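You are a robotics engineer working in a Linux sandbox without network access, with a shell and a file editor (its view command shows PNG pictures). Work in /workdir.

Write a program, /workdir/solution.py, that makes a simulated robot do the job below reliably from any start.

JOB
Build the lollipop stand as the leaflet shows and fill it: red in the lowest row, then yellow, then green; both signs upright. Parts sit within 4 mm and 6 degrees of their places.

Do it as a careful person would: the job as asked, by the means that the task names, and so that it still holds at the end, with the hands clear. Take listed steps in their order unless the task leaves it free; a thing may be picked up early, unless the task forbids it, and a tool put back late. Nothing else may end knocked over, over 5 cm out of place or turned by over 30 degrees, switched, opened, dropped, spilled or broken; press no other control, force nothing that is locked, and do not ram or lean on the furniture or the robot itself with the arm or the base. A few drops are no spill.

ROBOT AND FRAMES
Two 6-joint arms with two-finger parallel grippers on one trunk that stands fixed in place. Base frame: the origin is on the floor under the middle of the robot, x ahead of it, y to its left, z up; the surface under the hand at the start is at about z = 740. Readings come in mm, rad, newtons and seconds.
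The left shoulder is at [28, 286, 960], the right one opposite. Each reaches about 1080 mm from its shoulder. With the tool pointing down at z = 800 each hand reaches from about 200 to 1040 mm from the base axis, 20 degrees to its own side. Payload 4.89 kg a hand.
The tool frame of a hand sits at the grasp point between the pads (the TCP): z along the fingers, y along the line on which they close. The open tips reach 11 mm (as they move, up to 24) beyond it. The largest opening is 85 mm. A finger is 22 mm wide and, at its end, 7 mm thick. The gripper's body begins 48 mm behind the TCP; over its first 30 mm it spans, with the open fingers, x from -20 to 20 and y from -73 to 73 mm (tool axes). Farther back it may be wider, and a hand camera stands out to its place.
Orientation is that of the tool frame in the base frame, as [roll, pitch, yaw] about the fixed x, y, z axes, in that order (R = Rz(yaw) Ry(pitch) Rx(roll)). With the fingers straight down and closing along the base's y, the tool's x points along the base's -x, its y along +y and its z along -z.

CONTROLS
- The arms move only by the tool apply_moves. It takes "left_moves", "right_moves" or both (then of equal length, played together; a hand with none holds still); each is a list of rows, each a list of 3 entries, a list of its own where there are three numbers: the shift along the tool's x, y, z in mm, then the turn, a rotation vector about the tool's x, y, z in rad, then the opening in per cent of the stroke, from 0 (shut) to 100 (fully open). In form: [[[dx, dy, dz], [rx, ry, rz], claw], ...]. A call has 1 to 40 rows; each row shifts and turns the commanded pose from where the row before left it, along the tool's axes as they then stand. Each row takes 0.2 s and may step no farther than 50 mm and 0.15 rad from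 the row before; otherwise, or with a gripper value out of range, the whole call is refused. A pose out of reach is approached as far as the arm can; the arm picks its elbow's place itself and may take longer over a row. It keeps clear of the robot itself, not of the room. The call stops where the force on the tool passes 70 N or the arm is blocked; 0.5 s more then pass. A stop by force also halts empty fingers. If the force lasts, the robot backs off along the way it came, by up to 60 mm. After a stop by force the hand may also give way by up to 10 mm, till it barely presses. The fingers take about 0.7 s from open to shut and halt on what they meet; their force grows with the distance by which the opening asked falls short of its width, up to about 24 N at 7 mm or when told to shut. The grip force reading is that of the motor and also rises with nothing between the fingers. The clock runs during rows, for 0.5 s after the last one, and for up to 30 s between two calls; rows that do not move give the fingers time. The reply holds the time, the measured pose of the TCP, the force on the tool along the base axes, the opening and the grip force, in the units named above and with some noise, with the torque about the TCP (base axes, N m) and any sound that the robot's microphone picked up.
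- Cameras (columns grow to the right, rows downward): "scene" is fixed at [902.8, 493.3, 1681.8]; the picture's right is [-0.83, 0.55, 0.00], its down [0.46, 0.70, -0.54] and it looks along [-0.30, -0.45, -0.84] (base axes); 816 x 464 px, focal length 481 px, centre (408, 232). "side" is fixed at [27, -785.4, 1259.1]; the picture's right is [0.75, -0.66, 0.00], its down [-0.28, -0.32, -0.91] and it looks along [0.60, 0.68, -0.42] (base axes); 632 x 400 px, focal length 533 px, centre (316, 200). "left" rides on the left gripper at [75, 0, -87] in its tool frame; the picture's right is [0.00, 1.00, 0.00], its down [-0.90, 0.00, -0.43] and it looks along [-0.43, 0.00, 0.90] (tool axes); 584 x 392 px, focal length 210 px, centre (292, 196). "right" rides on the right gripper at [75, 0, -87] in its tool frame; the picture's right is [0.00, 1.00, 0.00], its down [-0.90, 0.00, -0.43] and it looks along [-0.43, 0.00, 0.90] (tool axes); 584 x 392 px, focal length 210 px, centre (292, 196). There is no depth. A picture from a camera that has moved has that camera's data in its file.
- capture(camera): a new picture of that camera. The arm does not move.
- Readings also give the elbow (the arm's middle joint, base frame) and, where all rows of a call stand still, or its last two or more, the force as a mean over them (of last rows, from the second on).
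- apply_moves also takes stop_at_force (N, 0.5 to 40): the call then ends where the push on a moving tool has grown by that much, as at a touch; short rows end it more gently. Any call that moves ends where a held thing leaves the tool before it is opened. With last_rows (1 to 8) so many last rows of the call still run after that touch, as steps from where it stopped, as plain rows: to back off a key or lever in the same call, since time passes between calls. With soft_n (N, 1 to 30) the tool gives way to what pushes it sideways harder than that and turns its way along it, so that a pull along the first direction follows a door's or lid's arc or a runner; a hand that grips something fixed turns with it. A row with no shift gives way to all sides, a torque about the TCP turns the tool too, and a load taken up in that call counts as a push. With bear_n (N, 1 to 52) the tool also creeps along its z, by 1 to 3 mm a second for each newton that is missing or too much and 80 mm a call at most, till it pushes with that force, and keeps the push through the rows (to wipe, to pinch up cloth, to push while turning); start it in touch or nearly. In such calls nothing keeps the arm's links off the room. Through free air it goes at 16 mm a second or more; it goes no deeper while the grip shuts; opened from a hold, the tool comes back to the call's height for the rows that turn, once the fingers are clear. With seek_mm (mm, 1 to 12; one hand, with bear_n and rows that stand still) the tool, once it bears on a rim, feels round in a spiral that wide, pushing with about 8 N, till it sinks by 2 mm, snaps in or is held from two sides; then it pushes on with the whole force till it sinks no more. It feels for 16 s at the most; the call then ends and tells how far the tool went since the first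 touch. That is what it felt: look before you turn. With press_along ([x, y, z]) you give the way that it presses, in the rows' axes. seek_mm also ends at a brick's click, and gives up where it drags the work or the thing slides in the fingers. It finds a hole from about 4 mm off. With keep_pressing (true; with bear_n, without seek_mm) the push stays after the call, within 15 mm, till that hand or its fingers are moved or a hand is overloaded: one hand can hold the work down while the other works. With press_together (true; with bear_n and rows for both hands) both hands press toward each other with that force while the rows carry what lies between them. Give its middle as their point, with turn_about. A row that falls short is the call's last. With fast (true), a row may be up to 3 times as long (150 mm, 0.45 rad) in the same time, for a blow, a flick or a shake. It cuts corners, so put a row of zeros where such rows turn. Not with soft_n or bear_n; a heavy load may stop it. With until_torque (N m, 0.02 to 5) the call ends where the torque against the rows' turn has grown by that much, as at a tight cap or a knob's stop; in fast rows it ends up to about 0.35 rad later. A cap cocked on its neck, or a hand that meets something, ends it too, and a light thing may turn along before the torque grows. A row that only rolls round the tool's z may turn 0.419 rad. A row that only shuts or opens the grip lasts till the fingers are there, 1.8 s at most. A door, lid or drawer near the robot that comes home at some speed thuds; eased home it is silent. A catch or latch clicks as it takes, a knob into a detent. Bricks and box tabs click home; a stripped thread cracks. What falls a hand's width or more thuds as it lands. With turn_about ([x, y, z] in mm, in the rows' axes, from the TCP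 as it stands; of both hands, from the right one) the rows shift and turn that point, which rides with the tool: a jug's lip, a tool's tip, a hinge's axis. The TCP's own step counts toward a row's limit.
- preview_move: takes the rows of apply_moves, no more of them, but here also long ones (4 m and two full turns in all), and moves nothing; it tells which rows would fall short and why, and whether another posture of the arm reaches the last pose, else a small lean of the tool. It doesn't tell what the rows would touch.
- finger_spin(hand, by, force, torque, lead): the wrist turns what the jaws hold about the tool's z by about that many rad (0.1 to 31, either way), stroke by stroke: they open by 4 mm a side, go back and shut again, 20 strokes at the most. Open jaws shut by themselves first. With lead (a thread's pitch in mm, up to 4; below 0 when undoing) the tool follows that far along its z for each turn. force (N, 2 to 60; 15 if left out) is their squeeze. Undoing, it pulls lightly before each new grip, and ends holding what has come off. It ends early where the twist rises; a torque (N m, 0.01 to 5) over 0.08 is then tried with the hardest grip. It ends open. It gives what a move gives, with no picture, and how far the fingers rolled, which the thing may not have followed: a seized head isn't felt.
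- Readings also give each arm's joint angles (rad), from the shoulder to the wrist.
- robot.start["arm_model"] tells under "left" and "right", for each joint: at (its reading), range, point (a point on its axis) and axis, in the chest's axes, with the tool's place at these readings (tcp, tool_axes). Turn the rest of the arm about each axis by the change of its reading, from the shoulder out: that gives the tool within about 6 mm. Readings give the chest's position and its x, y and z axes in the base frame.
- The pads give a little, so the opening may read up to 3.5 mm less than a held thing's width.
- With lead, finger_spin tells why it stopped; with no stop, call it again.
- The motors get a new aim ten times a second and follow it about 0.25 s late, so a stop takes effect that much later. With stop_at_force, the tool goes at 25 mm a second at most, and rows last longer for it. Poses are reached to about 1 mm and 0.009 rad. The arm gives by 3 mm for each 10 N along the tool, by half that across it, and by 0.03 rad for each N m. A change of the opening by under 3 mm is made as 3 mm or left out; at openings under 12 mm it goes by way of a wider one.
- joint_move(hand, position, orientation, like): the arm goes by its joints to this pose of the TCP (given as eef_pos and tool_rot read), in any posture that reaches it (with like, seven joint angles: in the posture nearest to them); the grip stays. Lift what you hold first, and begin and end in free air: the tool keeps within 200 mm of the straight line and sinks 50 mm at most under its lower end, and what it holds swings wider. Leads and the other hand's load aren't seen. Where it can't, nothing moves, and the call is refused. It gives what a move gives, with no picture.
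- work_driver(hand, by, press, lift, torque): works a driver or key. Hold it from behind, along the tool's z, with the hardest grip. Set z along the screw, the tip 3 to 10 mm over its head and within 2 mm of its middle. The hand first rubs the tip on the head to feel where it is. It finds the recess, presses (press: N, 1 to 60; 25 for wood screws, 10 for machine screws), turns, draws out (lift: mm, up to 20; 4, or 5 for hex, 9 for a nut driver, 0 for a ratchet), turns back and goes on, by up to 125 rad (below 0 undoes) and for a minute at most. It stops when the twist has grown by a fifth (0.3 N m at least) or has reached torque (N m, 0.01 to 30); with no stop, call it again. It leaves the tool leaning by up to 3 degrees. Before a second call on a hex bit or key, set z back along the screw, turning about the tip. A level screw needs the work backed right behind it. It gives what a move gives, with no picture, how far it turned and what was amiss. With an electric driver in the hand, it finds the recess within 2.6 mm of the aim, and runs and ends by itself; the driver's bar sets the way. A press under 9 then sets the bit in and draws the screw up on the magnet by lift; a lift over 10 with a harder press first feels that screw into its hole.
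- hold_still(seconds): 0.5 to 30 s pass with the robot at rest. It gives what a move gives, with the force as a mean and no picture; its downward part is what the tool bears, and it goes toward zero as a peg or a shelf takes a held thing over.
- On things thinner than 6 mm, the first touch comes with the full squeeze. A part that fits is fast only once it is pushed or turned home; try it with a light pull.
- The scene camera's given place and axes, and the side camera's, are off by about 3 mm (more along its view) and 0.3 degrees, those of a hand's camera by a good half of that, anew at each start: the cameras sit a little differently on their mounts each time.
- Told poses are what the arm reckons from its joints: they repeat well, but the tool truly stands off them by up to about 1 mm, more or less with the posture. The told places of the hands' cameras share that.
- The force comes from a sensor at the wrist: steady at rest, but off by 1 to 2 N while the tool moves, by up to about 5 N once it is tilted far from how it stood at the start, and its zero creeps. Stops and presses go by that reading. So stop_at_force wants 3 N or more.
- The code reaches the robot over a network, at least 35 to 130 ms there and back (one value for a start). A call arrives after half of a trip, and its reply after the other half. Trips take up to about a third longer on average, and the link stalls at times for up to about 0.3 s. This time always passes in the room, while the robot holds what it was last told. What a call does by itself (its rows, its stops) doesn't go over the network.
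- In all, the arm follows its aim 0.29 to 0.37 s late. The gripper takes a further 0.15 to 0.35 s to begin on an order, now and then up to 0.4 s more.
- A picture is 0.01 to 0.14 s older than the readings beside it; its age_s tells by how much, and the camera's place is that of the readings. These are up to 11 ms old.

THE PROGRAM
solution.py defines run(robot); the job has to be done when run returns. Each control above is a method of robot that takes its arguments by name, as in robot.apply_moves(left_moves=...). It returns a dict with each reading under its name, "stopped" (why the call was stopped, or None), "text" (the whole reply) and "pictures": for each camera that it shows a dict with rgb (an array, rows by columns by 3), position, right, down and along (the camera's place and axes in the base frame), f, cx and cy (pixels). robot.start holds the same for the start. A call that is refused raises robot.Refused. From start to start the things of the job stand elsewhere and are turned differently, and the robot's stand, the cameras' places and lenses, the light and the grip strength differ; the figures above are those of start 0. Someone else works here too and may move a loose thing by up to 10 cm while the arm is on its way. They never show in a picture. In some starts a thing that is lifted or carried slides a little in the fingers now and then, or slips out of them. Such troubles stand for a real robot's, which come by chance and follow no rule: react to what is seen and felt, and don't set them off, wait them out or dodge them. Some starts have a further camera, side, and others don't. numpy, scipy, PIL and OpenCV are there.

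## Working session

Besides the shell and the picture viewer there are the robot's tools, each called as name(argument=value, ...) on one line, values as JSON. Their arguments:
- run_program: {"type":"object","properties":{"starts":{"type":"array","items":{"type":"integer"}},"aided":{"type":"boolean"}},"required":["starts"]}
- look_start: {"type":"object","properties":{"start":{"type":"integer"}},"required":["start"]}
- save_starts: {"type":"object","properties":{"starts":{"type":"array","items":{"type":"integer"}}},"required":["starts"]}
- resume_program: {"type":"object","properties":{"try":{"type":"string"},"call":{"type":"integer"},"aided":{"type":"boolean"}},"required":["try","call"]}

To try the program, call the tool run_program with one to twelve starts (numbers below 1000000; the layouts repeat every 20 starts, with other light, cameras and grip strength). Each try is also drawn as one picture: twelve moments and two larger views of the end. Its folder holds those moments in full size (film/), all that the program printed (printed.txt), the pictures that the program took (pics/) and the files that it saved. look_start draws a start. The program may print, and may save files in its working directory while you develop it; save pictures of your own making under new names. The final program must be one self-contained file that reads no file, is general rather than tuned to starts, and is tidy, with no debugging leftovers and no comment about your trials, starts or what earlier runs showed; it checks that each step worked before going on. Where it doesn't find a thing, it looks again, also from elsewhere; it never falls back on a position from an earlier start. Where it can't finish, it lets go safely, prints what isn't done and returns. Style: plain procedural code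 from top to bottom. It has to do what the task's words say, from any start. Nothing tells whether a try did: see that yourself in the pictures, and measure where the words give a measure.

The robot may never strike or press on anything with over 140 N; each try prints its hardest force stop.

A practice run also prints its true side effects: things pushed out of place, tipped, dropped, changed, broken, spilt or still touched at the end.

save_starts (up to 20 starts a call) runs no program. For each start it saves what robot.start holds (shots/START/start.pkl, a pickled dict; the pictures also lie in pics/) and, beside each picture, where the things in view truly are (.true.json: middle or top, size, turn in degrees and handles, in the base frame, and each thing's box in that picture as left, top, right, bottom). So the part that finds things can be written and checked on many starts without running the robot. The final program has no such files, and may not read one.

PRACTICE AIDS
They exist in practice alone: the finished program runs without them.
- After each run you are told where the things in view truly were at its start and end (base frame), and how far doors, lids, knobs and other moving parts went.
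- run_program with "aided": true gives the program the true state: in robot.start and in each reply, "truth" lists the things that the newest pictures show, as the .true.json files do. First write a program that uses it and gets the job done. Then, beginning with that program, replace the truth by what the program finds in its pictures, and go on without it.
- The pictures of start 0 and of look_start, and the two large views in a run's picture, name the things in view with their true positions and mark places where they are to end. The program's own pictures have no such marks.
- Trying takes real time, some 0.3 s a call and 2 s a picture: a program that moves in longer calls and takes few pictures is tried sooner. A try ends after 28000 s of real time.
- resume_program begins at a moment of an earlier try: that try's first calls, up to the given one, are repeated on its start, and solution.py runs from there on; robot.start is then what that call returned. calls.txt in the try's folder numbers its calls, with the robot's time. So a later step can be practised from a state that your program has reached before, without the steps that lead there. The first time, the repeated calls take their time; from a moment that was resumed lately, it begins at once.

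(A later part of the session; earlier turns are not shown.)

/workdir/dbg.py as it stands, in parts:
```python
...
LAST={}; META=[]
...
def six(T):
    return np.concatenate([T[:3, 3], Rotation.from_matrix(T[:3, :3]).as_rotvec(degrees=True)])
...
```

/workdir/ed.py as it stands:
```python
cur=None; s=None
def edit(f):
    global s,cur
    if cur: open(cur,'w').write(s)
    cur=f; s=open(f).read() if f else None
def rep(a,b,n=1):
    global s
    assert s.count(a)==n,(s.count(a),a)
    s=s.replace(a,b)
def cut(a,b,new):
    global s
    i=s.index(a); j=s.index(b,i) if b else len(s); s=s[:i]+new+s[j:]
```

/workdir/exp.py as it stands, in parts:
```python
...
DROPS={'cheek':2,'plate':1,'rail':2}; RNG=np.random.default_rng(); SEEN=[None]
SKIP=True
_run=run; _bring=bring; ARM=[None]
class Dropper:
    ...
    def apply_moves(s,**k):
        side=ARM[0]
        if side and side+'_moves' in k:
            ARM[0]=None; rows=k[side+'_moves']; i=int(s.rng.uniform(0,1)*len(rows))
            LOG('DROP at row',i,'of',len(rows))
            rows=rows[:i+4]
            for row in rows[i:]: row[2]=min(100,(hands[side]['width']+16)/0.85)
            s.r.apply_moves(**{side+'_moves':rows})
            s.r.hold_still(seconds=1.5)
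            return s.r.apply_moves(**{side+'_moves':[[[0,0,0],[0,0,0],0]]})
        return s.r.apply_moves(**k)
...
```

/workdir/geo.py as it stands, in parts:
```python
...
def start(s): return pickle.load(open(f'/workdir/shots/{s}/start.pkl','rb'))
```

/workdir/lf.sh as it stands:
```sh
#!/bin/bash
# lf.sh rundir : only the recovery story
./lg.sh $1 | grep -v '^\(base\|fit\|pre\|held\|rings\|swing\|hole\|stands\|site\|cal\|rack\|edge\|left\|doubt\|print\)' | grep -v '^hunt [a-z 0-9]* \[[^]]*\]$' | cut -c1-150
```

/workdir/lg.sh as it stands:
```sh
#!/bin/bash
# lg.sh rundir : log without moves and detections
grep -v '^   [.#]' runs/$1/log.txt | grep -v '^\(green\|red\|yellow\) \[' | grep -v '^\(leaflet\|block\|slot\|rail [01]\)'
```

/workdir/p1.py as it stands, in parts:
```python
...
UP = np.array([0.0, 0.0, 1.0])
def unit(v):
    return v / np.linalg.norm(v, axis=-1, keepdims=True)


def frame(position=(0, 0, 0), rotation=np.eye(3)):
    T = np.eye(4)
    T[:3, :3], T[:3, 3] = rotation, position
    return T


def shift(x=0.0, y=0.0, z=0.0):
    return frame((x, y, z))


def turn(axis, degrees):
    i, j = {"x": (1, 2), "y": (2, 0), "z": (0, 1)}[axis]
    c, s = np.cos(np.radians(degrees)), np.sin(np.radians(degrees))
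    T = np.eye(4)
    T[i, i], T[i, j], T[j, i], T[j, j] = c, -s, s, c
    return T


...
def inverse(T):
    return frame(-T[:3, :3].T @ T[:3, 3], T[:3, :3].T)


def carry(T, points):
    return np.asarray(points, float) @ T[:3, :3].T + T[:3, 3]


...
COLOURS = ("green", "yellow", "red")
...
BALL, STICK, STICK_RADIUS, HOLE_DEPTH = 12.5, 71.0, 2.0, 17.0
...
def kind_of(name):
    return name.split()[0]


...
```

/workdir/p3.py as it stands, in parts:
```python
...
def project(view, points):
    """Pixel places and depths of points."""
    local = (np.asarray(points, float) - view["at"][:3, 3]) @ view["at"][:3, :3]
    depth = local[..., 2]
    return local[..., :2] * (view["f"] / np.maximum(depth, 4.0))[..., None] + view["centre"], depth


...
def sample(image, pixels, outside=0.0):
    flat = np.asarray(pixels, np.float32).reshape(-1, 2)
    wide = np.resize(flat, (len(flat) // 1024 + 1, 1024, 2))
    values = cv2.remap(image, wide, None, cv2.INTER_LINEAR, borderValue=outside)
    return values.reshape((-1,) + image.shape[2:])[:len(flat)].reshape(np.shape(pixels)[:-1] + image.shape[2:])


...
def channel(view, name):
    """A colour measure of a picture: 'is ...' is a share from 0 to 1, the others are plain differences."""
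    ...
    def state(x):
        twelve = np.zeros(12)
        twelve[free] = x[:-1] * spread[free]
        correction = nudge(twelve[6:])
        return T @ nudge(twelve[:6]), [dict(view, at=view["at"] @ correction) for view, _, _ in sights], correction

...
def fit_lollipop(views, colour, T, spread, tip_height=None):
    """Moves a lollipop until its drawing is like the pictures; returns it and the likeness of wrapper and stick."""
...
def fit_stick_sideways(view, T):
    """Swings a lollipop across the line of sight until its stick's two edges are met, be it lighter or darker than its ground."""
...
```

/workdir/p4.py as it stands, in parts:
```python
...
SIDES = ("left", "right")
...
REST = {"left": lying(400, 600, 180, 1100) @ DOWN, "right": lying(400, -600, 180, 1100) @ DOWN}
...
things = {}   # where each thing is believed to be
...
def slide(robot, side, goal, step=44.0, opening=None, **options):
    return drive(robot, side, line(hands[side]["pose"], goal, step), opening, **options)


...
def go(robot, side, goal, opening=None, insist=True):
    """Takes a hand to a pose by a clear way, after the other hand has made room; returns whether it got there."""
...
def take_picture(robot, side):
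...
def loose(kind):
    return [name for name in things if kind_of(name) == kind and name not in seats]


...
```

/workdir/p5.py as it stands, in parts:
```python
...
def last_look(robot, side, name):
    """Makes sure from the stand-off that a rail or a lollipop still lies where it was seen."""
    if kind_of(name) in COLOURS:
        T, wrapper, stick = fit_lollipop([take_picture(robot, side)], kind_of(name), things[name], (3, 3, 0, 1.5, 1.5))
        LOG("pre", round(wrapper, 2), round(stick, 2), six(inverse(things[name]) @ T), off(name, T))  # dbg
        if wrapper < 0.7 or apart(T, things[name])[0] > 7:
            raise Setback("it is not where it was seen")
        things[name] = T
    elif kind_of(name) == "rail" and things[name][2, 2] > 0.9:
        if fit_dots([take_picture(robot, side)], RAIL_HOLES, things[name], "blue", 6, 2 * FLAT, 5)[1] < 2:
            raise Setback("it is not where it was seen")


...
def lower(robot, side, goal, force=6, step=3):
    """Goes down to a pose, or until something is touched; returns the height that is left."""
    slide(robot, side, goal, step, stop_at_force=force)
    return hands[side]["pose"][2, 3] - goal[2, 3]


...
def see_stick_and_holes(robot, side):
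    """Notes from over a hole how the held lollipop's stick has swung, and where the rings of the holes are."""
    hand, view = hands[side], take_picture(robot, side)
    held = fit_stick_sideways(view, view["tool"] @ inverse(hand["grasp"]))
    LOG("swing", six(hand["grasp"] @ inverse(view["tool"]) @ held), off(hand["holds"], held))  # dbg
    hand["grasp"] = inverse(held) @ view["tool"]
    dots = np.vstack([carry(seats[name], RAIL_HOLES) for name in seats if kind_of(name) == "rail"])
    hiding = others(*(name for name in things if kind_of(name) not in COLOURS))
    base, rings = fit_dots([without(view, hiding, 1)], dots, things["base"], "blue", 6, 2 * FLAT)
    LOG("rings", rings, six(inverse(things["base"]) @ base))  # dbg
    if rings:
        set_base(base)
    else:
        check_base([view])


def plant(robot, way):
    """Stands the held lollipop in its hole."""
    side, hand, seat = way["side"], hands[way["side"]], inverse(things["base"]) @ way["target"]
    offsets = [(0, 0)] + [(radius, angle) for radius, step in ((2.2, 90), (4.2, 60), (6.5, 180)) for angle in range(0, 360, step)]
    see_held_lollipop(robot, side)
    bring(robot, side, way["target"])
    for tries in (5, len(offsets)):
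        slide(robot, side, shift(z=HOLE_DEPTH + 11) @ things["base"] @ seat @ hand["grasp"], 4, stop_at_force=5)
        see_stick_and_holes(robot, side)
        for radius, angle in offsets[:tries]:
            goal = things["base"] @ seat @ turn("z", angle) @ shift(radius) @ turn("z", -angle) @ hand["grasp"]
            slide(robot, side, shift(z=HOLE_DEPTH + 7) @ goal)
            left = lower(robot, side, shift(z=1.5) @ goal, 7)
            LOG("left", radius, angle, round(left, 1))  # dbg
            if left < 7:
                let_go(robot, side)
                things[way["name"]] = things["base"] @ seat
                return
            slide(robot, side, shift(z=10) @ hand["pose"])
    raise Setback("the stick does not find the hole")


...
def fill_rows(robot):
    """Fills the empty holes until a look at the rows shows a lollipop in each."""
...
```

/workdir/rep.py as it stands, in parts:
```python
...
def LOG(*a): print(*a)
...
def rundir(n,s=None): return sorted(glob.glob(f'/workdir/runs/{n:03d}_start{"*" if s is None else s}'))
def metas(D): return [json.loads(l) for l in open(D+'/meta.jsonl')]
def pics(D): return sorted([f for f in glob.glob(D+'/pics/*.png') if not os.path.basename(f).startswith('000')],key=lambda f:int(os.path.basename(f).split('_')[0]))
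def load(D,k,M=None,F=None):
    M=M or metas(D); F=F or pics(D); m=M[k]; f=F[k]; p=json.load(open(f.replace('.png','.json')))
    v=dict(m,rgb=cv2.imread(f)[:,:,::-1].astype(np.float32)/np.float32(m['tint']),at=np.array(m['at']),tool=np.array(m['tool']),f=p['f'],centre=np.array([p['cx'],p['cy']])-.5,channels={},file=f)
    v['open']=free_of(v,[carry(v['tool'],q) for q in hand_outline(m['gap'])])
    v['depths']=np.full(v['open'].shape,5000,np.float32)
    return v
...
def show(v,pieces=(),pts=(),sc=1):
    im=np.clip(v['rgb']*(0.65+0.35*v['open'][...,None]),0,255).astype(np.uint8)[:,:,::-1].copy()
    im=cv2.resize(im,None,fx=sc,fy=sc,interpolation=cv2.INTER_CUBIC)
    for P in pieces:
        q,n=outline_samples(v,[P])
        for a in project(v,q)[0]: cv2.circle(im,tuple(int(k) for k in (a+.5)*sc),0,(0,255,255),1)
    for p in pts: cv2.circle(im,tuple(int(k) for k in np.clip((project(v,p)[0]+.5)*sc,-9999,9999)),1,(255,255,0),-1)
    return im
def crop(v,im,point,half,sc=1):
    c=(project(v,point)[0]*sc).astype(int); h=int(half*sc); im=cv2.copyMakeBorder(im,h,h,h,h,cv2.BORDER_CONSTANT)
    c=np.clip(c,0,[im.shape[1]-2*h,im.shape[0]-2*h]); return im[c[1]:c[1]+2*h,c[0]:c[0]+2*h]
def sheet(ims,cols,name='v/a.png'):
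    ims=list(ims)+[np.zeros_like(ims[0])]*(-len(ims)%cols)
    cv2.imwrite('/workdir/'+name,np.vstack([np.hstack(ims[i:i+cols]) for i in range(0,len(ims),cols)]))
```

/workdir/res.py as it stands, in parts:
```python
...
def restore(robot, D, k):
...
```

View /workdir/runs/032_start33/film.png

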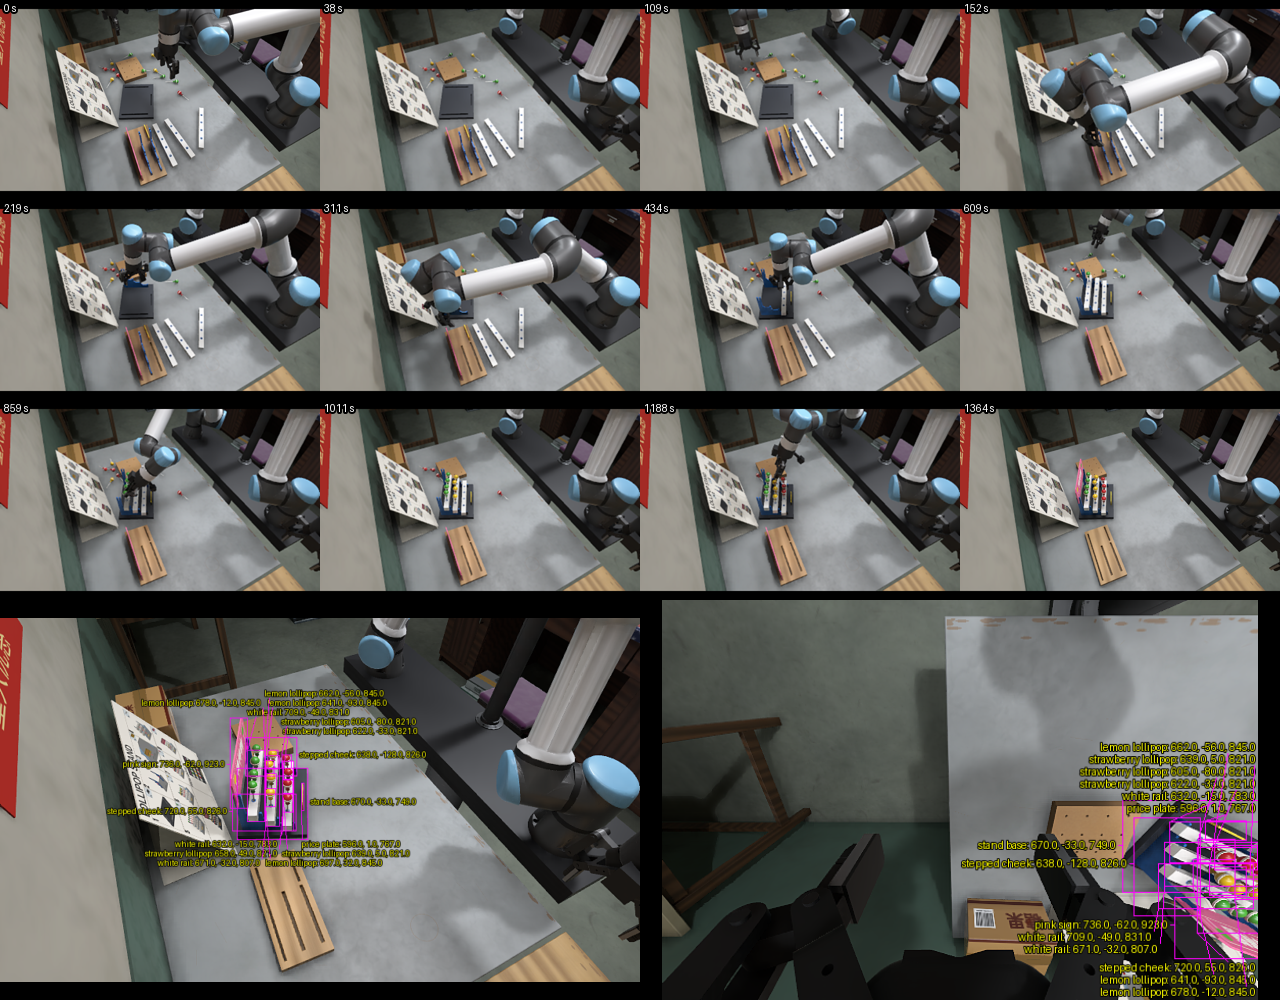

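```bash
cd /workdir; sed -n 330,533p p3.py | sed -n '/^# -* lollipops\|^# -* finding lollipops\|lollipop/,$p' | head -150; cat > t8.py <<'EOF'
exec(open('rep.py').read())
D=rundir(32,33)[0]; M=metas(D); F=pics(D)
ks=[k for k,m in enumerate(M) if m['who'].startswith('see_stick')]
k=ks[1]; ims=[]
for j in (k-1,k,k+1):
    v=load(D,j,M,F); state(v)
    nm=[n for n in things if n=='green 4'][0]; T=things[nm]
    im=show(v,pts=carry(T,[(0,0,z) for z in range(0,72,10)]),sc=3)
    ims.append(crop(v,im,carry(T,(0,0,40)),70,3))
sheet(ims,3)
EOF
python t8.py
```

```text
# ---------------------------------------------------------------- finding lollipops

def find_balls(views, colour, area, heights, cell=2.5):
    """What may be balls of a colour at some heights above the table, as (score, middle)."""
    distance = np.hypot(*np.mgrid[-9:10, -9:10]) * cell
    inside, around = distance < 11, (distance > 16) & (distance < 22)
    scores = []
    for z in heights:
        share = plan_map(views, "is " + colour, TABLE + z, area, cell)[0]
        scores.append(cv2.filter2D(share, -1, inside / inside.sum() - 0.8 * around / around.sum()) - 0.001 * z)
    best, level, found = np.max(scores, 0), np.argmax(scores, 0), []
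    while best.max() > 0.2 and len(found) < 12:
        i, j = np.unravel_index(np.argmax(best), best.shape)
        found.append((best[i, j], np.array([area[0] + i * cell, area[2] + j * cell, TABLE + heights[level[i, j]]])))
        cv2.circle(best, (int(j), int(i)), int(21 / cell), 0, -1)
    return found


def stick_scores(views, colour, centre, directions):
    """How much the pictures look like a wrapper and a stick leaving a ball in each direction."""
    points = centre + directions[:, None] * np.array([17, 21, 30, 36, 42, 48, 54, 60, 66, 69, 77, 81])[:, None]
    total, count = 0, 0.01
    for view in views:
        pixels, seen = sighted(view, points)
        white = np.minimum(sample(channel(view, "thin"), pixels) / 50, 1)
        value = np.hstack([sample(channel(view, "is " + colour), pixels[:, :2]), white[:, 2:10], -0.5 * white[:, 10:]])
        total, count = total + seen * value, count + seen
    return (total / count).sum(1) / 10


def drawn_lollipop(view, pixels, T, blur):
    """How much of each pixel the coloured wrapper and the stick of a lollipop cover."""
    camera = inverse(T) @ view["at"]
    eye, rays = camera[:3, 3], unit(np.c_[(pixels - view["centre"]) / view["f"], np.ones(len(pixels))] @ camera[:3, :3].T)
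    softness = blur * np.linalg.norm(eye) / view["f"]

    def inside(margin):
        return 0.5 + 0.5 * np.tanh(margin / softness)

    misses = [np.linalg.norm(np.cross(rays, eye - UP * z), axis=1) for z, _ in WRAPPER]
    wrapper = inside(np.max([radius - miss for miss, (_, radius) in zip(misses, WRAPPER)], axis=0))
    hit = eye[2] - rays[:, 2] * (rays @ eye + np.sqrt(np.maximum(BALL ** 2 - misses[0] ** 2, 0)))
    band = (inside(2.2 - hit) - inside(-2.2 - hit)) * inside(BALL + 1 - misses[0])
    nearest = eye - rays * (rays[:, :2] @ eye[:2] / (rays[:, :2] ** 2).sum(1))[:, None]
    aside = np.linalg.norm(nearest[:, :2], axis=1)
    stick = (inside(STICK_RADIUS - aside) - inside(-STICK_RADIUS - aside)) * inside(STICK - nearest[:, 2]) * inside(nearest[:, 2] - 25)
    return wrapper * (1 - band), stick


def fit_lollipop(views, colour, T, spread, tip_height=None):
    """Moves a lollipop until its drawing is like the pictures; returns it and the likeness of wrapper and stick."""
    spread, x, likeness = np.array([*spread, 0.0]), np.zeros(6), [0.0, 0.0]

    def moved(x):
        return shift(*(x * spread)[:3]) @ T @ nudge([0, 0, 0, *(x * spread)[3:]])

    def compared(x):
        for view, pixels, part, seen in patches:
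            drawn = drawn_lollipop(view, pixels, moved(x), blur)[part]
            gain = max(drawn @ seen / (drawn @ drawn + 1e-6), 0.5)
            yield part, drawn, seen / gain

    def misses(x):
        resting = [] if tip_height is None else [0.5 * (carry(moved(x), UP * STICK)[2] - tip_height)]
        return np.concatenate([drawn - seen for _, drawn, seen in compared(x)] + [0.3 * x, resting])

    for blur, margin in ((1.6, 5.0), (1.1, 3.0)):
        patches = []
        for view in views:
            for part, name, scale, piece in ((0, "is " + colour, 1, box(-13, 13, -13, 13, -13, 22)), (1, "thin", 60, box(-2, 2, -2, 2, 30, STICK + 2))):
                corners, depth = project(view, carry(moved(x), piece + np.sign(piece - piece.mean(0)) * margin))
                if depth.min() > 30:
                    area = np.zeros(view["open"].shape, np.uint8)
                    cv2.fillConvexPoly(area, cv2.convexHull(np.round(corners).astype(np.int32)), 1)
                    rows, columns = np.nonzero(area * view["open"] * (view["depths"] > depth.mean() - 15))
                    pixels = np.c_[columns, rows].astype(float)
                    if len(rows) > 40 and drawn_lollipop(view, pixels, moved(x), blur)[part].sum() > 15:
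                        patches.append((view, pixels, part, channel(view, name)[rows, columns] / scale))
        if not any(patch[2] == 0 for patch in patches):
            return T, 0.0, 0.0
        x = least_squares(misses, x, loss="soft_l1", f_scale=0.3, max_nfev=12).x
    for part in (0, 1):
        pairs = [np.stack([drawn, seen]) for p, drawn, seen in compared(x) if p == part]
        if pairs:
            spreads = np.cov(np.hstack(pairs))
            likeness[part] = float(spreads[0, 1] / np.sqrt(spreads[0, 0] * spreads[1, 1] + 1e-12))
    return moved(x), *likeness


def fit_across_sight(view, colour, T, turning):
    """Fits a lollipop to one picture while keeping its distance from the camera."""
    sight = pointing(T[:3, 3], T[:3, 3] - view["at"][:3, 3])
    fitted, *likeness = fit_lollipop([dict(view, at=inverse(sight) @ view["at"])], colour, inverse(sight) @ T, (3, 3, 0, turning, turning))
    return sight @ fitted, *likeness


def fit_stick_sideways(view, T):
    """Swings a lollipop across the line of sight until its stick's two edges are met, be it lighter or darker than its ground."""
    across = unit(np.cross(T[:3, 2], view["at"][:3, 3] - T[:3, 3]))
    facing = frame(T[:3, 3], np.array([np.cross(across, T[:3, 2]), across, T[:3, 2]]).T)
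    frames = [facing @ shift(y=y) @ turn("x", angle) for angle in np.arange(-20, 20.1, 0.5) for y in (-0.5, 0, 0.5)]
    points = [[(0, y, z) for y in (-2.8, -1.2, 1.2, 2.8)] for z in range(29, 70)]
    shades = sample(channel(view, "shade"), project(view, np.array([carry(F, points) for F in frames]))[0])
    contrasts = np.minimum(np.abs(shades[..., [0, 3]] - shades[..., [1, 2]]), 0.25).mean((1, 2))
    return frames[np.argmax(contrasts)] @ inverse(facing) @ T


def spot_lollipop(views, colour, centre):
    """The frame of the lollipop whose ball is near a point, with the likeness of its wrapper and stick."""
    T = shift(*centre)
    for spread in ([4, 4, 6, 10, 10], [2, 2, 3, 5, 5]):
        tip_heights = max(T[2, 3] - TABLE, BALL) + STICK * DIRECTIONS[:, 2]
        directions, tip_heights = DIRECTIONS[tip_heights > -2], tip_heights[tip_heights > -2]
        scores = stick_scores(views, colour, T[:3, 3], directions) + 0.08 * (np.abs(tip_heights - STICK_RADIUS) < 2)
        T, *likeness = fit_lollipop(views, colour, pointing(T[:3, 3], directions[np.argmax(scores)]), spread)
    if T[2, 3] < TABLE + BALL + 4 and carry(T, UP * STICK)[2] < TABLE + 7:
        return fit_lollipop(views, colour, pointing([*T[:2, 3], TABLE + BALL], T[:3, 2]), [2, 2, 0, 3, 3], TABLE + STICK_RADIUS)
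```

View /workdir/v/a.png

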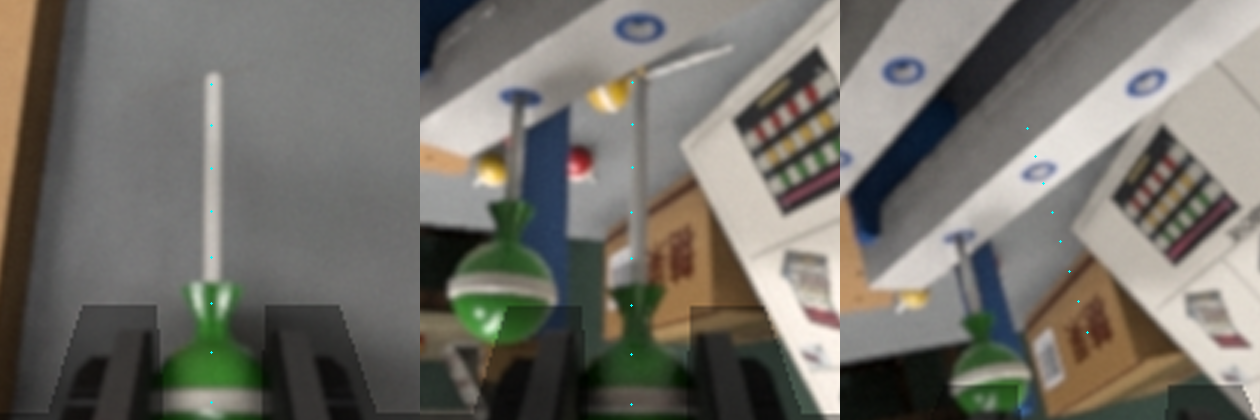

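```bash
cd /workdir; cat > t8.py <<'EOF'
exec(open('rep.py').read())
def new(view, colour, T, wn):
    across = unit(np.cross(T[:3, 2], view["at"][:3, 3] - T[:3, 3]))
    facing = frame(T[:3, 3], np.array([np.cross(across, T[:3, 2]), across, T[:3, 2]]).T)
    frames = [facing @ shift(y=y) @ turn("x", angle) for angle in np.arange(-20, 20.1, 0.5) for y in (-0.5, 0, 0.5)]
    def along(name, ys, zs):
        return sample(channel(view, name), project(view, np.array([carry(F, [[(0, y, z) for y in ys] for z in zs]) for F in frames]))[0])
    shades = along("shade", (-2.8, -1.2, 1.2, 2.8), range(29, 70))
    edges = np.minimum(np.abs(shades[..., [0, 3]] - shades[..., [1, 2]]), 0.25)
    neck = along("is " + colour, (-7.5, -3, 3, 7.5), range(17, 24)) @ [-1, 1, 1, -1]
    s = np.sqrt(edges.prod(-1)).mean(1) + wn * neck.mean(1)
    return frames[np.argmax(s)] @ inverse(facing) @ T, six(inverse(facing)@frames[np.argmax(neck.mean(1))])[3]
ims=[]
for D in rundir(32):
    M=metas(D); F=pics(D)
    for k,m in enumerate(M):
        if not m['who'].startswith('see_stick'): continue
        v=load(D,k,M,F); state(v); nm=m['holds']; T=things[nm]
        o=fit_stick_sideways(v,T); a,nk=new(v,kind_of(nm),T,0); b,_=new(v,kind_of(nm),T,0.05)
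        sw=[six(inverse(T)@X)[3] for X in (o,a,b)]
        if np.ptp(sw)>1.2 or abs(sw[0])>3.5 or abs(nk-sw[2])>7:
            print(D[-7:],k,nm,np.round(sw,1),round(nk,1))
            im=show(v,pts=carry(b,[(0,0,z) for z in range(0,72,10)]),sc=2); ims.append(crop(v,im,carry(T,(0,0,40)),65,2))
sheet(ims[:20],5)
EOF
python t8.py
```

```text
start21 135 red 1 [ 1.  -0.5 -0.5] -3.0
start31 112 yellow 4 [-7. -7. -7.] -4.5
start31 124 red 2 [-0.5  1.   1. ] -1.5
start32 150 yellow 3 [ 0.5  1.  -0.5] 1.0
start32 155 yellow 4 [12.5 12.  12. ] 16.5
start33 87 green 4 [14.5 -1.5 -1.5] -2.0
start33 109 green 1 [ 1.  -0.5 -1. ] -0.5
start33 114 green 3 [-2.  -0.  -1.5] 3.5
start33 159 red 1 [-1.5 -1.  -1.5] -9.5
```

View /workdir/v/a.png

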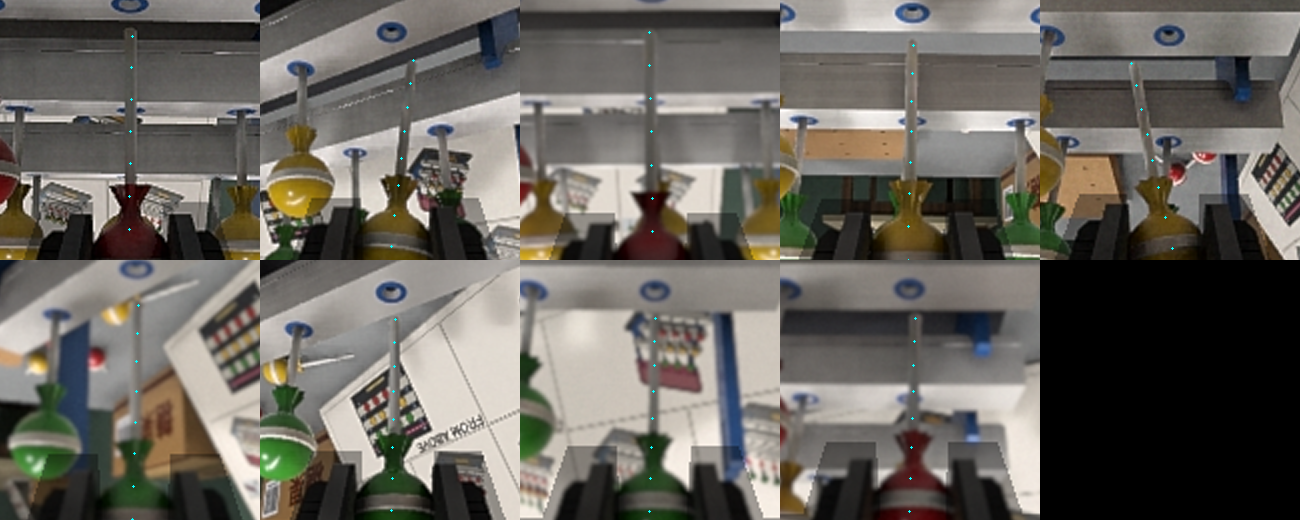

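```bash
cd /workdir; python - <<'EOF'
exec(open('ed.py').read())
edit('p3.py')
cut('def fit_stick_sideways','def spot_lollipop','''def fit_stick_sideways(view, colour, T):
    """Swings a lollipop across the line of sight until the wrapper's twist and both edges of the stick are met."""
    def strips(name, offsets, spots):
        points = [[(0, y, z) for y in offsets] for z in spots]
        return sample(channel(view, name), project(view, np.array([carry(F, points) for F in frames]))[0])

    across = unit(np.cross(T[:3, 2], view["at"][:3, 3] - T[:3, 3]))
    facing = frame(T[:3, 3], np.array([np.cross(across, T[:3, 2]), across, T[:3, 2]]).T)
    frames = [facing @ shift(y=y) @ turn("x", angle) for angle in np.arange(-20, 20.1, 0.5) for y in (-0.5, 0, 0.5)]
    edges = np.abs(strips("shade", (-2.8, 2.8), range(29, 70)) - strips("shade", (-1.2, 1.2), range(29, 70)))
    twist = strips("is " + colour, (-7.5, -3, 3, 7.5), range(17, 24)) @ [-1, 1, 1, -1]
    scores = np.sqrt(np.minimum(edges, 0.25).prod(-1)).mean(1) + 0.05 * twist.mean(1)
    return frames[np.argmax(scores)] @ inverse(facing) @ T


''')
edit('p5.py')
rep('''fit_stick_sideways(view, view["tool"]''','''fit_stick_sideways(view, kind_of(hand["holds"]), view["tool"]''')
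rep('''    """Stands the held lollipop in its hole."""''','''    """Stands the held lollipop in its hole; it lets go only once the stick has touched the hole's bottom."""''')
rep('''            left = lower(robot, side, shift(z=1.5) @ goal, 7)
            LOG("left", radius, angle, round(left, 1))  # dbg
            if left < 7:
''','''            left = lower(robot, side, shift(z=-7) @ goal, 6, 2) - 7
            LOG("left", radius, angle, round(left, 1))  # dbg
            if left < -5:
                slide(robot, side, shift(z=HOLE_DEPTH + 11) @ goal, 8)
                break
            if left < 7:
''')
rep('''        T, wrapper, stick = fit_lollipop([take_picture(robot, side)], kind_of(name), things[name], (3, 3, 0, 1.5, 1.5))
''','''        tip_height = carry(things[name], UP * STICK)[2]
        T, wrapper, stick = fit_lollipop([take_picture(robot, side)], kind_of(name), things[name], (3, 3, 0, 1.5, 1.5), tip_height)
''')
edit(None)
EOF
cat > t8.py <<'EOF'
exec(open('rep.py').read())
R=[]
for D in rundir(32):
    M=metas(D); F=pics(D)
    for k,m in enumerate(M):
        if not m['who'].startswith('last_look'): continue
        v=load(D,k,M,F); state(v)
        L=[n for n in things if kind_of(n) in COLOURS and n not in seats]
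        goal=carry(v['tool'],(0,0,86)); nm=min(L,key=lambda n:np.linalg.norm(things[n][:3,3]-goal)); T=things[nm]
        if np.linalg.norm(T[:3,3]-goal)>55: continue
        r=[]
        for th in (None,carry(T,UP*STICK)[2]):
            X,w,s=fit_lollipop([v],kind_of(nm),T,(3,3,0,1.5,1.5),th); r.append(carry(X,UP*STICK)[2]-carry(T,UP*STICK)[2])
        R.append(r)
        if abs(r[0])>4: print(D[-7:],k,nm,np.round(r,1))
print(np.std(R,0),len(R))
EOF
python t8.py; cat res.py exs.py
```

```text
start21 97 green 1 [-5.6 -4.7]
start21 102 green 2 [-9.2 -8.5]
start21 133 red 1 [-4.6 -4.1]
start21 137 red 4 [-6.9 -5.5]
start31 14 green 4 [-5.6 -4.4]
start31 104 yellow 3 [-6.4 -5.7]
start31 126 red 3 [-9.  -8.4]
start32 119 green 2 [-4. -2.]
start32 124 green 3 [-7.8 -5.8]
start32 147 yellow 3 [-4.7 -3.9]
start32 161 red 1 [-5.2 -4. ]
start32 171 red 3 [-4.  -3.2]
start33 111 green 3 [-8.3 -6.9]
start33 146 red 4 [-8.3 -7.7]
start34 83 green 1 [-4.9 -4.1]
start34 88 green 2 [-5.6 -4.8]
start34 93 green 4 [-5.3 -4.4]
start34 128 red 1 [-4.8 -4.1]
[2.8 2.4] 108

# ---- practice harness: takes up the program's state from an earlier run
def restore(robot, D, k):
    import glob,os
    M=[json.loads(l) for l in open('/workdir/runs/'+D+'/meta.jsonl')]; m=M[k]
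    for side in SIDES: hands[side]={"opening":85.0,"holds":None,"width":0.0,"engaged":False}
    things.update({a:np.array(b) for a,b in m['things'].items()})
    seats.update({a:inverse(things['base'])@things[a] for a in m['seats']})
    racked[:]=[n for n in IN_RACK if n not in seats]
    table_top[:]=boxed([box(0,1300,things['block'][1,3]-331,900,TABLE-200,TABLE)])
    F=sorted([f for f in glob.glob('/workdir/runs/'+D+'/pics/*.json') if not os.path.basename(f).startswith('000')],key=lambda f:int(os.path.basename(f).split('_')[0]))
    for side in SIDES:
        j=max(i for i,x in enumerate(M) if x['side']==side); told=camera_frame(json.load(open(F[j])))
        hands[side].update(tint=np.float32(M[j]['tint']),correction=inverse(told)@np.array(M[j]['at']),mount=inverse(np.array(M[j]['tool']))@told)
    note(robot.hold_still(seconds=0.5)); LAST['n']=m['n']+1
    return m

# ---- practice harness: resumes before the sign and lets it fall
AT={1615:('024_start10',185),1269:('024_start4',162),1497:('024_start7',173),1204:('024_start9',144)}
def run(robot):
    D,k=min(AT.items(),key=lambda e:abs(e[0]-robot.start['time']))[1]
    restore(robot,D,k); robot=Dropper(robot); home=things['sign']; seat=across_cheeks(SEATS["sign"][0])
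    try:
        for trial in range(4):
            if trial:
                del seats['sign']; fallen.clear()
                way=plan('sign',face_grasps('sign'),[shift(z=10)@home@turn('z',f) for f in (0,180)])
                try:
                    take(robot,way); _bring(robot,way['side'],shift(z=-10)@way['target']); DROPS['sign']=1
                    bring(robot,way['side'],things['base']@seat)
                except Setback as t: LOG('!!!!!',t)
                recover(robot); find_again(robot,'sign',1)
            persist(robot, "the sign", "sign", fit_in, "sign", seat)
            print('sign done',trial,len(seats))
    except Setback as t: print('not done',t)
```

```bash
cd /workdir; python - <<'EOF'
exec(open('ed.py').read())
edit('p5.py')
rep('''        tip_height = carry(things[name], UP * STICK)[2]
        T, wrapper, stick = fit_lollipop([take_picture(robot, side)], kind_of(name), things[name], (3, 3, 0, 1.5, 1.5), tip_height)
''','''        T, wrapper, stick = fit_lollipop([take_picture(robot, side)], kind_of(name), things[name], (3, 3, 0, 1.5, 0))
''')
edit(None)
EOF
for s in 31 32 34 22; do python - <<EOF
import json
M=[json.loads(l) for l in open('runs/032_start$s/meta.jsonl')]
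k=max(i for i,m in enumerate(M) if m['who']=='look<measure' and not any('lollipop' in s for s in m['seats']))
print($s,k,M[k]['n'],M[k]['seats'],M[k+1]['who'],M[k+1]['n'],M[k+1]['seats'])
EOF
grep -n "^ *$(python -c "
import json
M=[json.loads(l) for l in open('runs/032_start$s/meta.jsonl')]
k=max(i for i,m in enumerate(M) if m['who']=='look<measure' and not any('lollipop' in s for s in m['seats']))
print(M[k]['n'])")\b" runs/032_start$s/calls.txt | cut -c1-100; done
```

```text
31 77 259 ['cheek 1', 'cheek 2', 'plate', 'rail 1', 'rail 2'] last_look<take 262 ['cheek 1', 'cheek 2', 'plate', 'rail 1', 'rail 2', 'rail 3']
259:259 533.0 s capture
32 110 400 ['cheek 1', 'cheek 2', 'plate', 'rail 1', 'rail 2'] last_look<take 404 ['cheek 1', 'cheek 2', 'plate', 'rail 1', 'rail 2', 'rail 3']
400:400 869.0 s capture
34 78 261 ['cheek 1', 'cheek 2', 'plate', 'rail 1', 'rail 2'] last_look<take 265 ['cheek 1', 'cheek 2', 'plate', 'rail 1', 'rail 2', 'rail 3']
261:261 581.3 s capture
22 77 247 ['cheek 1', 'cheek 2', 'plate', 'rail 1', 'rail 2'] last_look<take 251 ['cheek 1', 'cheek 2', 'plate', 'rail 1', 'rail 2', 'rail 3']
247:247 554.1 s capture
```

```bash
cd /workdir; cat > exl.py <<'EOF'

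# ---- practice harness: resumes before the lollipops and lets some fall
AT={533:('032_start31',78),869:('032_start32',111),581:('032_start34',79),554:('032_start22',78)}
DROPS={'green':2,'yellow':2,'red':2}
def run(robot):
    D,k=min(AT.items(),key=lambda e:abs(e[0]-robot.start['time']))[1]
    restore(robot,D,k); robot=Dropper(robot); LAST['n']-=4
    try: fill_rows(robot); print('rows done')
    except Setback as t: print('not done',t)
    for side in SIDES: go(robot, side, REST[side], 85)
EOF
sed -e 's/^SKIP=True/SKIP=False/' -e 's/s.rng.uniform(0,1)\*len/s.rng.uniform(0,1)**0.35*len/' exp.py > exp2.py
./build.sh p1.py p2.py p3.py dbg.py p4.py p5.py exp2.py res.py exl.py
```

```text
(no output)
```

resume_program(try="032_start31", call=259, aided=true)

```text
start 31: the program ran to its end; ended at 1819 s after 609 calls; force stops 0; side effects: none; picture: runs/033_start31/film.png
truly, at the start (base frame, mm): stand base middle [659.0, 58.0, 749.0], turned -92.0 degrees; stepped cheek middle [771.0, 406.0, 826.0], turned -92.0 degrees; stepped cheek middle [725.0, 407.0, 826.0], turned -92.0 degrees; price plate middle [721.0, 282.0, 767.0], turned -92.0 degrees; pink sign middle [814.0, 364.0, 793.0], turned -92.0 degrees; white rail middle [562.0, 319.0, 752.0], turned -89.0 degrees; strawberry lollipop middle [570.0, -298.0, 748.0], turned -26.0 degrees; strawberry lollipop middle [469.0, -105.0, 748.0], turned -146.0 degrees; strawberry lollipop middle [839.0, 37.0, 748.0], turned -159.0 degrees; strawberry lollipop middle [504.0, -370.0, 748.0], turned -159.0 degrees; white rail middle [630.0, 358.0, 752.0], turned -89.0 degrees; lemon lollipop middle [814.0, -253.0, 748.0], turned -161.0 degrees; lemon lollipop middle [810.0, -174.0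, 748.0], turned -102.0 degrees; lemon lollipop middle [858.0, -403.0, 748.0], turned 179.0 degrees; lemon lollipop middle [426.0, -222.0, 748.0], turned -35.0 degrees; white rail middle [430.0, 165.0, 752.0], turned 77.0 degrees
truly, at the end (base frame, mm): stand base middle [659.0, 58.0, 749.0], turned -92.0 degrees; stepped cheek middle [671.0, 158.0, 826.0], turned -2.0 degrees; stepped cheek middle [664.0, -42.0, 826.0], turned -2.0 degrees; price plate middle [578.0, 61.0, 767.0], turned -92.0 degrees; pink sign middle [814.0, 364.0, 793.0], turned -92.0 degrees; white rail middle [616.0, 60.0, 783.0], turned -92.0 degrees; strawberry lollipop middle [617.0, 36.0, 821.0], turned 73.0 degrees; strawberry lollipop middle [614.0, 83.0, 821.0], turned -17.0 degrees; strawberry lollipop middle [616.0, -10.0, 821.0], turned 104.0 degrees; strawberry lollipop middle [617.0, 129.0, 821.0], turned -77.0 degrees; white rail middle [700.0, 56.0, 831.0], turned -92.0 degrees; lemon lollipop middle [656.0, 79.0, 845.0], turned -17.0 degrees; lemon lollipop middle [658.0, 128.0, 845.0], turned -47.0 degrees; lemon lollipop middle [655.0, 37.0, 845.0], turned 133.0 degrees; lemon lollipop middle [653.0, -12.0, 845.0], turned 73.0 degrees; white rail middle [658.0, 59.0, 807.0], turned 88.0 degrees
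green lollipop 1: it slipped out of the fingers
green lollipop 1: it slipped out of the fingers
yellow lollipop 1: it slipped out of the fingers
yellow lollipop 2: it slipped out of the fingers
red lollipop 1: it slipped out of the fingers
red lollipop 1: it slipped out of the fingers
red lollipop 4: the fingers did not close on it
red lollipop 4: the fingers did not close on it
rows done
```

resume_program(try="032_start34", call=261, aided=true)

```text
start 34: the program ran to its end; ended at 1499 s after 347 calls; force stops 0; side effects: none; picture: runs/034_start34/film.png
truly, at the start (base frame, mm): stand base middle [600.0, -15.0, 749.0], turned -90.0 degrees; stepped cheek middle [746.0, 366.0, 826.0], turned -78.0 degrees; stepped cheek middle [701.0, 356.0, 826.0], turned -78.0 degrees; price plate middle [728.0, 234.0, 767.0], turned -78.0 degrees; pink sign middle [798.0, 336.0, 793.0], turned -78.0 degrees; white rail middle [345.0, 135.0, 752.0], turned -102.0 degrees; strawberry lollipop middle [664.0, -161.0, 748.0], turned -66.0 degrees; strawberry lollipop middle [436.0, -70.0, 748.0], turned -99.0 degrees; strawberry lollipop middle [423.0, -330.0, 748.0], turned -23.0 degrees; strawberry lollipop middle [720.0, -455.0, 748.0], turned 180.0 degrees; white rail middle [535.0, 268.0, 752.0], turned -70.0 degrees; lemon lollipop middle [761.0, -110.0, 748.0], turned 58.0 degrees; lemon lollipop middle [758.0, -157.0, 748.0], turned 61.0 degrees; lemon lollipop middle [590.0, -168.0, 748.0], turned -70.0 degrees; lemon lollipop middle [762.0, -311.0, 748.0], turned -145.0 degrees; white rail middle [625.0, 292.0, 752.0], turned -86.0 degrees
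truly, at the end (base frame, mm): stand base middle [600.0, -15.0, 749.0], turned -90.0 degrees; stepped cheek middle [609.0, 85.0, 826.0], turned 0.0 degrees; stepped cheek middle [609.0, -115.0, 826.0], turned 0.0 degrees; price plate middle [519.0, -15.0, 767.0], turned -90.0 degrees; pink sign middle [797.0, 336.0, 793.0], turned -78.0 degrees; white rail middle [642.0, -16.0, 831.0], turned -90.0 degrees; strawberry lollipop middle [644.0, -515.0, 748.0], turned -127.0 degrees; strawberry lollipop middle [436.0, -70.0, 748.0], turned -99.0 degrees; strawberry lollipop middle [423.0, -330.0, 748.0], turned -23.0 degrees; strawberry lollipop middle [720.0, -455.0, 748.0], turned 180.0 degrees; white rail middle [599.0, -16.0, 807.0], turned -90.0 degrees; lemon lollipop middle [761.0, -110.0, 748.0], turned 58.0 degrees; lemon lollipop middle [758.0, -157.0, 748.0], turned 61.0 degrees; lemon lollipop middle [426.0, 33.0, 748.0], turned -172.0 degrees; lemon lollipop middle [762.0, -311.0, 748.0], turned -145.0 degrees; white rail middle [557.0, -15.0, 783.0], turned -90.0 degrees
green lollipop 2: it slipped out of the fingers
green lollipop 2: it slipped out of the fingers
green lollipop 4: no grasp is free
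green lollipop 4: no grasp is free
green lollipop 4: no grasp is free
green lollipop 4: no grasp is free
green lollipop 4: no grasp is free
green lollipop 4: no grasp is free
green lollipop 4: no grasp is free
green lollipop 4: no grasp is free
not done green lollipop 4
```

```bash
cd /workdir; ./lg.sh 033_start31 | grep '^left' | awk '{printf "%s/%s/%s ", $2,$3,$4}'; echo; ./lf.sh 033_start31 | grep -v '^=====' | tail -32;  ./lf.sh 034_start34 | tail -30;  cat > t8.py <<'EOF'
exec(open('rep.py').read())
D=rundir(34,34)[0]; M=metas(D); F=pics(D); print(len(M),len(F))
F=F[-len(M):]
ks=[k for k,m in enumerate(M) if 'check_holes' in m['who']]
ims=[]
for k in ks[-3:]+[ks[-3]-2,ks[-3]-1,ks[-3]-3]:
    v=load(D,k,M,F); state(v)
    print([(n,things[n][:3,3],things[n][:3,2].round(2).tolist()) for n in loose('green')])
    im=show(v,pts=[p for n in loose('green') for p in carry(things[n],[(0,0,z) for z in range(0,72,10)])],sc=2)
    ims.append(crop(v,im,carry(things['base'],(0,0,60)),110,2))
sheet(ims,3)
EOF
python t8.py
```

```text
0/0/-1.1 0/0/-1.1 0/0/-1.1 0/0/-0.8 0/0/-1.6 0/0/-1.9 0/0/-0.7 0/0/-1.2 0/0/-1.1 0/0/-1.1 0/0/-0.9 0/0/-1.1 
way left green 4 1.0 [ 20.7   0.   46.7   0.  -81.    0. ] 20 [697.7   5.  858. ]
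way left green 4 6.5 [ 12.8   0.  -10.1   0.  -41.    0. ] 40 [500.   33.9 752.5]
way right yellow 3 5.9 [ 14.3   0.   -7.7   0.  -51.    0. ] 40 [ 806.4 -225.7  752.5]
DROP at row 13 of 24
!!!!! yellow lollipop 1 it slipped out of the fingers
way right yellow 1 7.0 [ 15.9  -0.   -1.6 -13.3 -83.5  14.6] 40 [ 410.4 -248.4  752.5]
way right yellow 1 6.9 [ 12.8   0.  -10.1   0.  -41.    0. ] 40 [ 420.  -245.9  752.5]
way right yellow 2 -1.7 [ 20.9  15.3  -2.3 -42.1 -90.7  95.6] 40 [ 858.6 -375.4  752.5]
DROP at row 5 of 7
!!!!! yellow lollipop 2 it slipped out of the fingers
way right yellow 1 6.9 [ 12.8   0.  -10.1   0.  -41.    0. ] 40 [ 798.9 -432.4  752.5]
way right yellow 2 1.7 [ 20.5   6.6  -4.4 -16.2 -79.8  48.9] 40 [ 853.8 -163.2  752.5]
way right yellow 2 6.5 [ 14.3   0.   -7.7   0.  -51.    0. ] 40 [ 700.  -405.8  752.5]
way right yellow 3 7.0 [ 15.9  -0.   -2.1 -14.1 -81.6  16.1] 40 [ 837.3 -184.2  752.5]
way right yellow 3 6.9 [ 12.8   0.  -10.1   0.  -41.    0. ] 40 [ 740.  -405.8  752.5]
way right red 1 6.9 [ 12.8   0.  -10.1   0.  -41.    0. ] 40 [ 491.6 -343.9  752.5]
DROP at row 14 of 18
!!!!! red lollipop 1 it slipped out of the fingers
way right red 3 6.9 [ 12.8   0.  -10.1   0.  -41.    0. ] 40 [451.6 -81.8 752.5]
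DROP at row 18 of 19
!!!!! red lollipop 1 it slipped out of the fingers
way left red 3 5.9 [ 15.4   0.   -5.1   0.  -61.    0. ] 40 [830.3  65.5 752.5]
way right red 1 4.1 [ 15.9  -0.   -1.8 -19.9 -81.8  22.2] 40 [ 557.7 -326.3  752.5]
way right red 1 6.9 [ 12.8   0.  -10.1   0.  -41.    0. ] 40 [ 500.  -285.9  752.5]
way right red 2 3.3 [ 16.3  -6.1 -13.5 -33.  -41.5  33.3] 40 [619.3 -95.6 752.5]
way right red 2 6.9 [ 12.8   0.  -10.1   0.  -41.    0. ] 40 [500.  -85.9 752.5]
way right red 4 0.6 [ 23.2   6.1 -10.  -49.7 -59.5  94.9] 40 [709.7 -83.4 753.4]
!!!!! red lollipop 4 the fingers did not close on it
way right red 1 1.3 [ 20.3  14.5  -7.2  63.4 -40.9 -37.1] 40 [718.  -80.3 752.5]
!!!!! red lollipop 4 the fingers did not close on it
way right red 1 -2.4 [ 21.8  13.3   5.   58.  -82.8  -5.4] 40 [720.5 -78.3 752.5]
way right red 1 6.5 [ 12.8   0.  -10.1   0.  -41.    0. ] 40 [500.  -86.  752.5]
===== green lollipop 2
way right green 1 7.0 [ 16.   -0.   -0.2 -15.3 -88.2  15.5] 40 [756.1 -59.4 753.8]
way left green 1 6.5 [ 14.3   0.   -7.7   0.  -51.    0. ] 40 [580.  183.6 752.5]
DROP at row 29 of 31
!!!!! green lollipop 2 it slipped out of the fingers
way left green 1 7.0 [ 15.9  -0.   -1.8   2.2 -83.5  -2.6] 40 [733.9   2.1 752.5]
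way left green 1 6.5 [ 14.3   0.   -7.7   0.  -51.    0. ] 40 [580.  183.6 752.5]
DROP at row 30 of 31
!!!!! green lollipop 2 it slipped out of the fingers
way left green 3 6.9 [ 12.8   0.  -10.1   0.  -41.    0. ] 40 [260.6 215.3 752.5]
===== green lollipop 3
way right green 2 7.0 [ 15.9  -0.   -1.5  11.2 -84.2 -12.4] 40 [ 450.9 -441.5  752.5]
way right green 2 6.5 [ 12.8   0.  -10.1   0.  -41.    0. ] 40 [ 420.  -496.2  752.5]
===== green lollipop 4
drag green 1 left 0 0 12 [ 625.   189.6  804.6 -147.6  -41.5    4.3]
!!!!! green lollipop 4 no grasp is free
drag green 1 left 0 0 12 [ 625.   189.6  804.3 -145.6  -52.7    7.5]
!!!!! green lollipop 4 no grasp is free
drag green 1 left 0 0 12 [ 625.   189.6  804.7 -147.5  -38.9    4.7]
!!!!! green lollipop 4 no grasp is free
drag green 1 left 0 0 12 [ 625.   189.6  804.9 -145.   -49.4    8.2]
!!!!! green lollipop 4 no grasp is free
drag green 1 left 0 0 12 [ 625.   189.6  804.4 -147.3  -44.1    3.9]
!!!!! green lollipop 4 no grasp is free
drag green 1 left 0 0 11 [ 650.   189.6  804.3 -146.6  -49.4    3.2]
!!!!! green lollipop 4 no grasp is free
drag green 1 left 0 0 12 [ 625.   189.6  804.6 -146.3  -44.2    3.9]
!!!!! green lollipop 4 no grasp is free
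drag green 1 left 0 0 11 [ 625.   189.6  804.6  -61.1 -141.9  -15.4]
!!!!! green lollipop 4 no grasp is free
104 105
[('green 1', array([616.7, -31.3, 830.8]), [0.08, 0.45, -0.89])]
[('green 1', array([616.7, -31.3, 830.8]), [0.08, 0.45, -0.89])]
[('green 1', array([616.7, -31.3, 830.8]), [0.08, 0.45, -0.89])]
[('green 1', array([616.7, -31.3, 830.8]), [0.08, 0.45, -0.89])]
[('green 1', array([616.7, -31.3, 830.8]), [0.08, 0.45, -0.89])]
[('green 1', array([616.7, -31.3, 830.8]), [0.08, 0.45, -0.89])]
```

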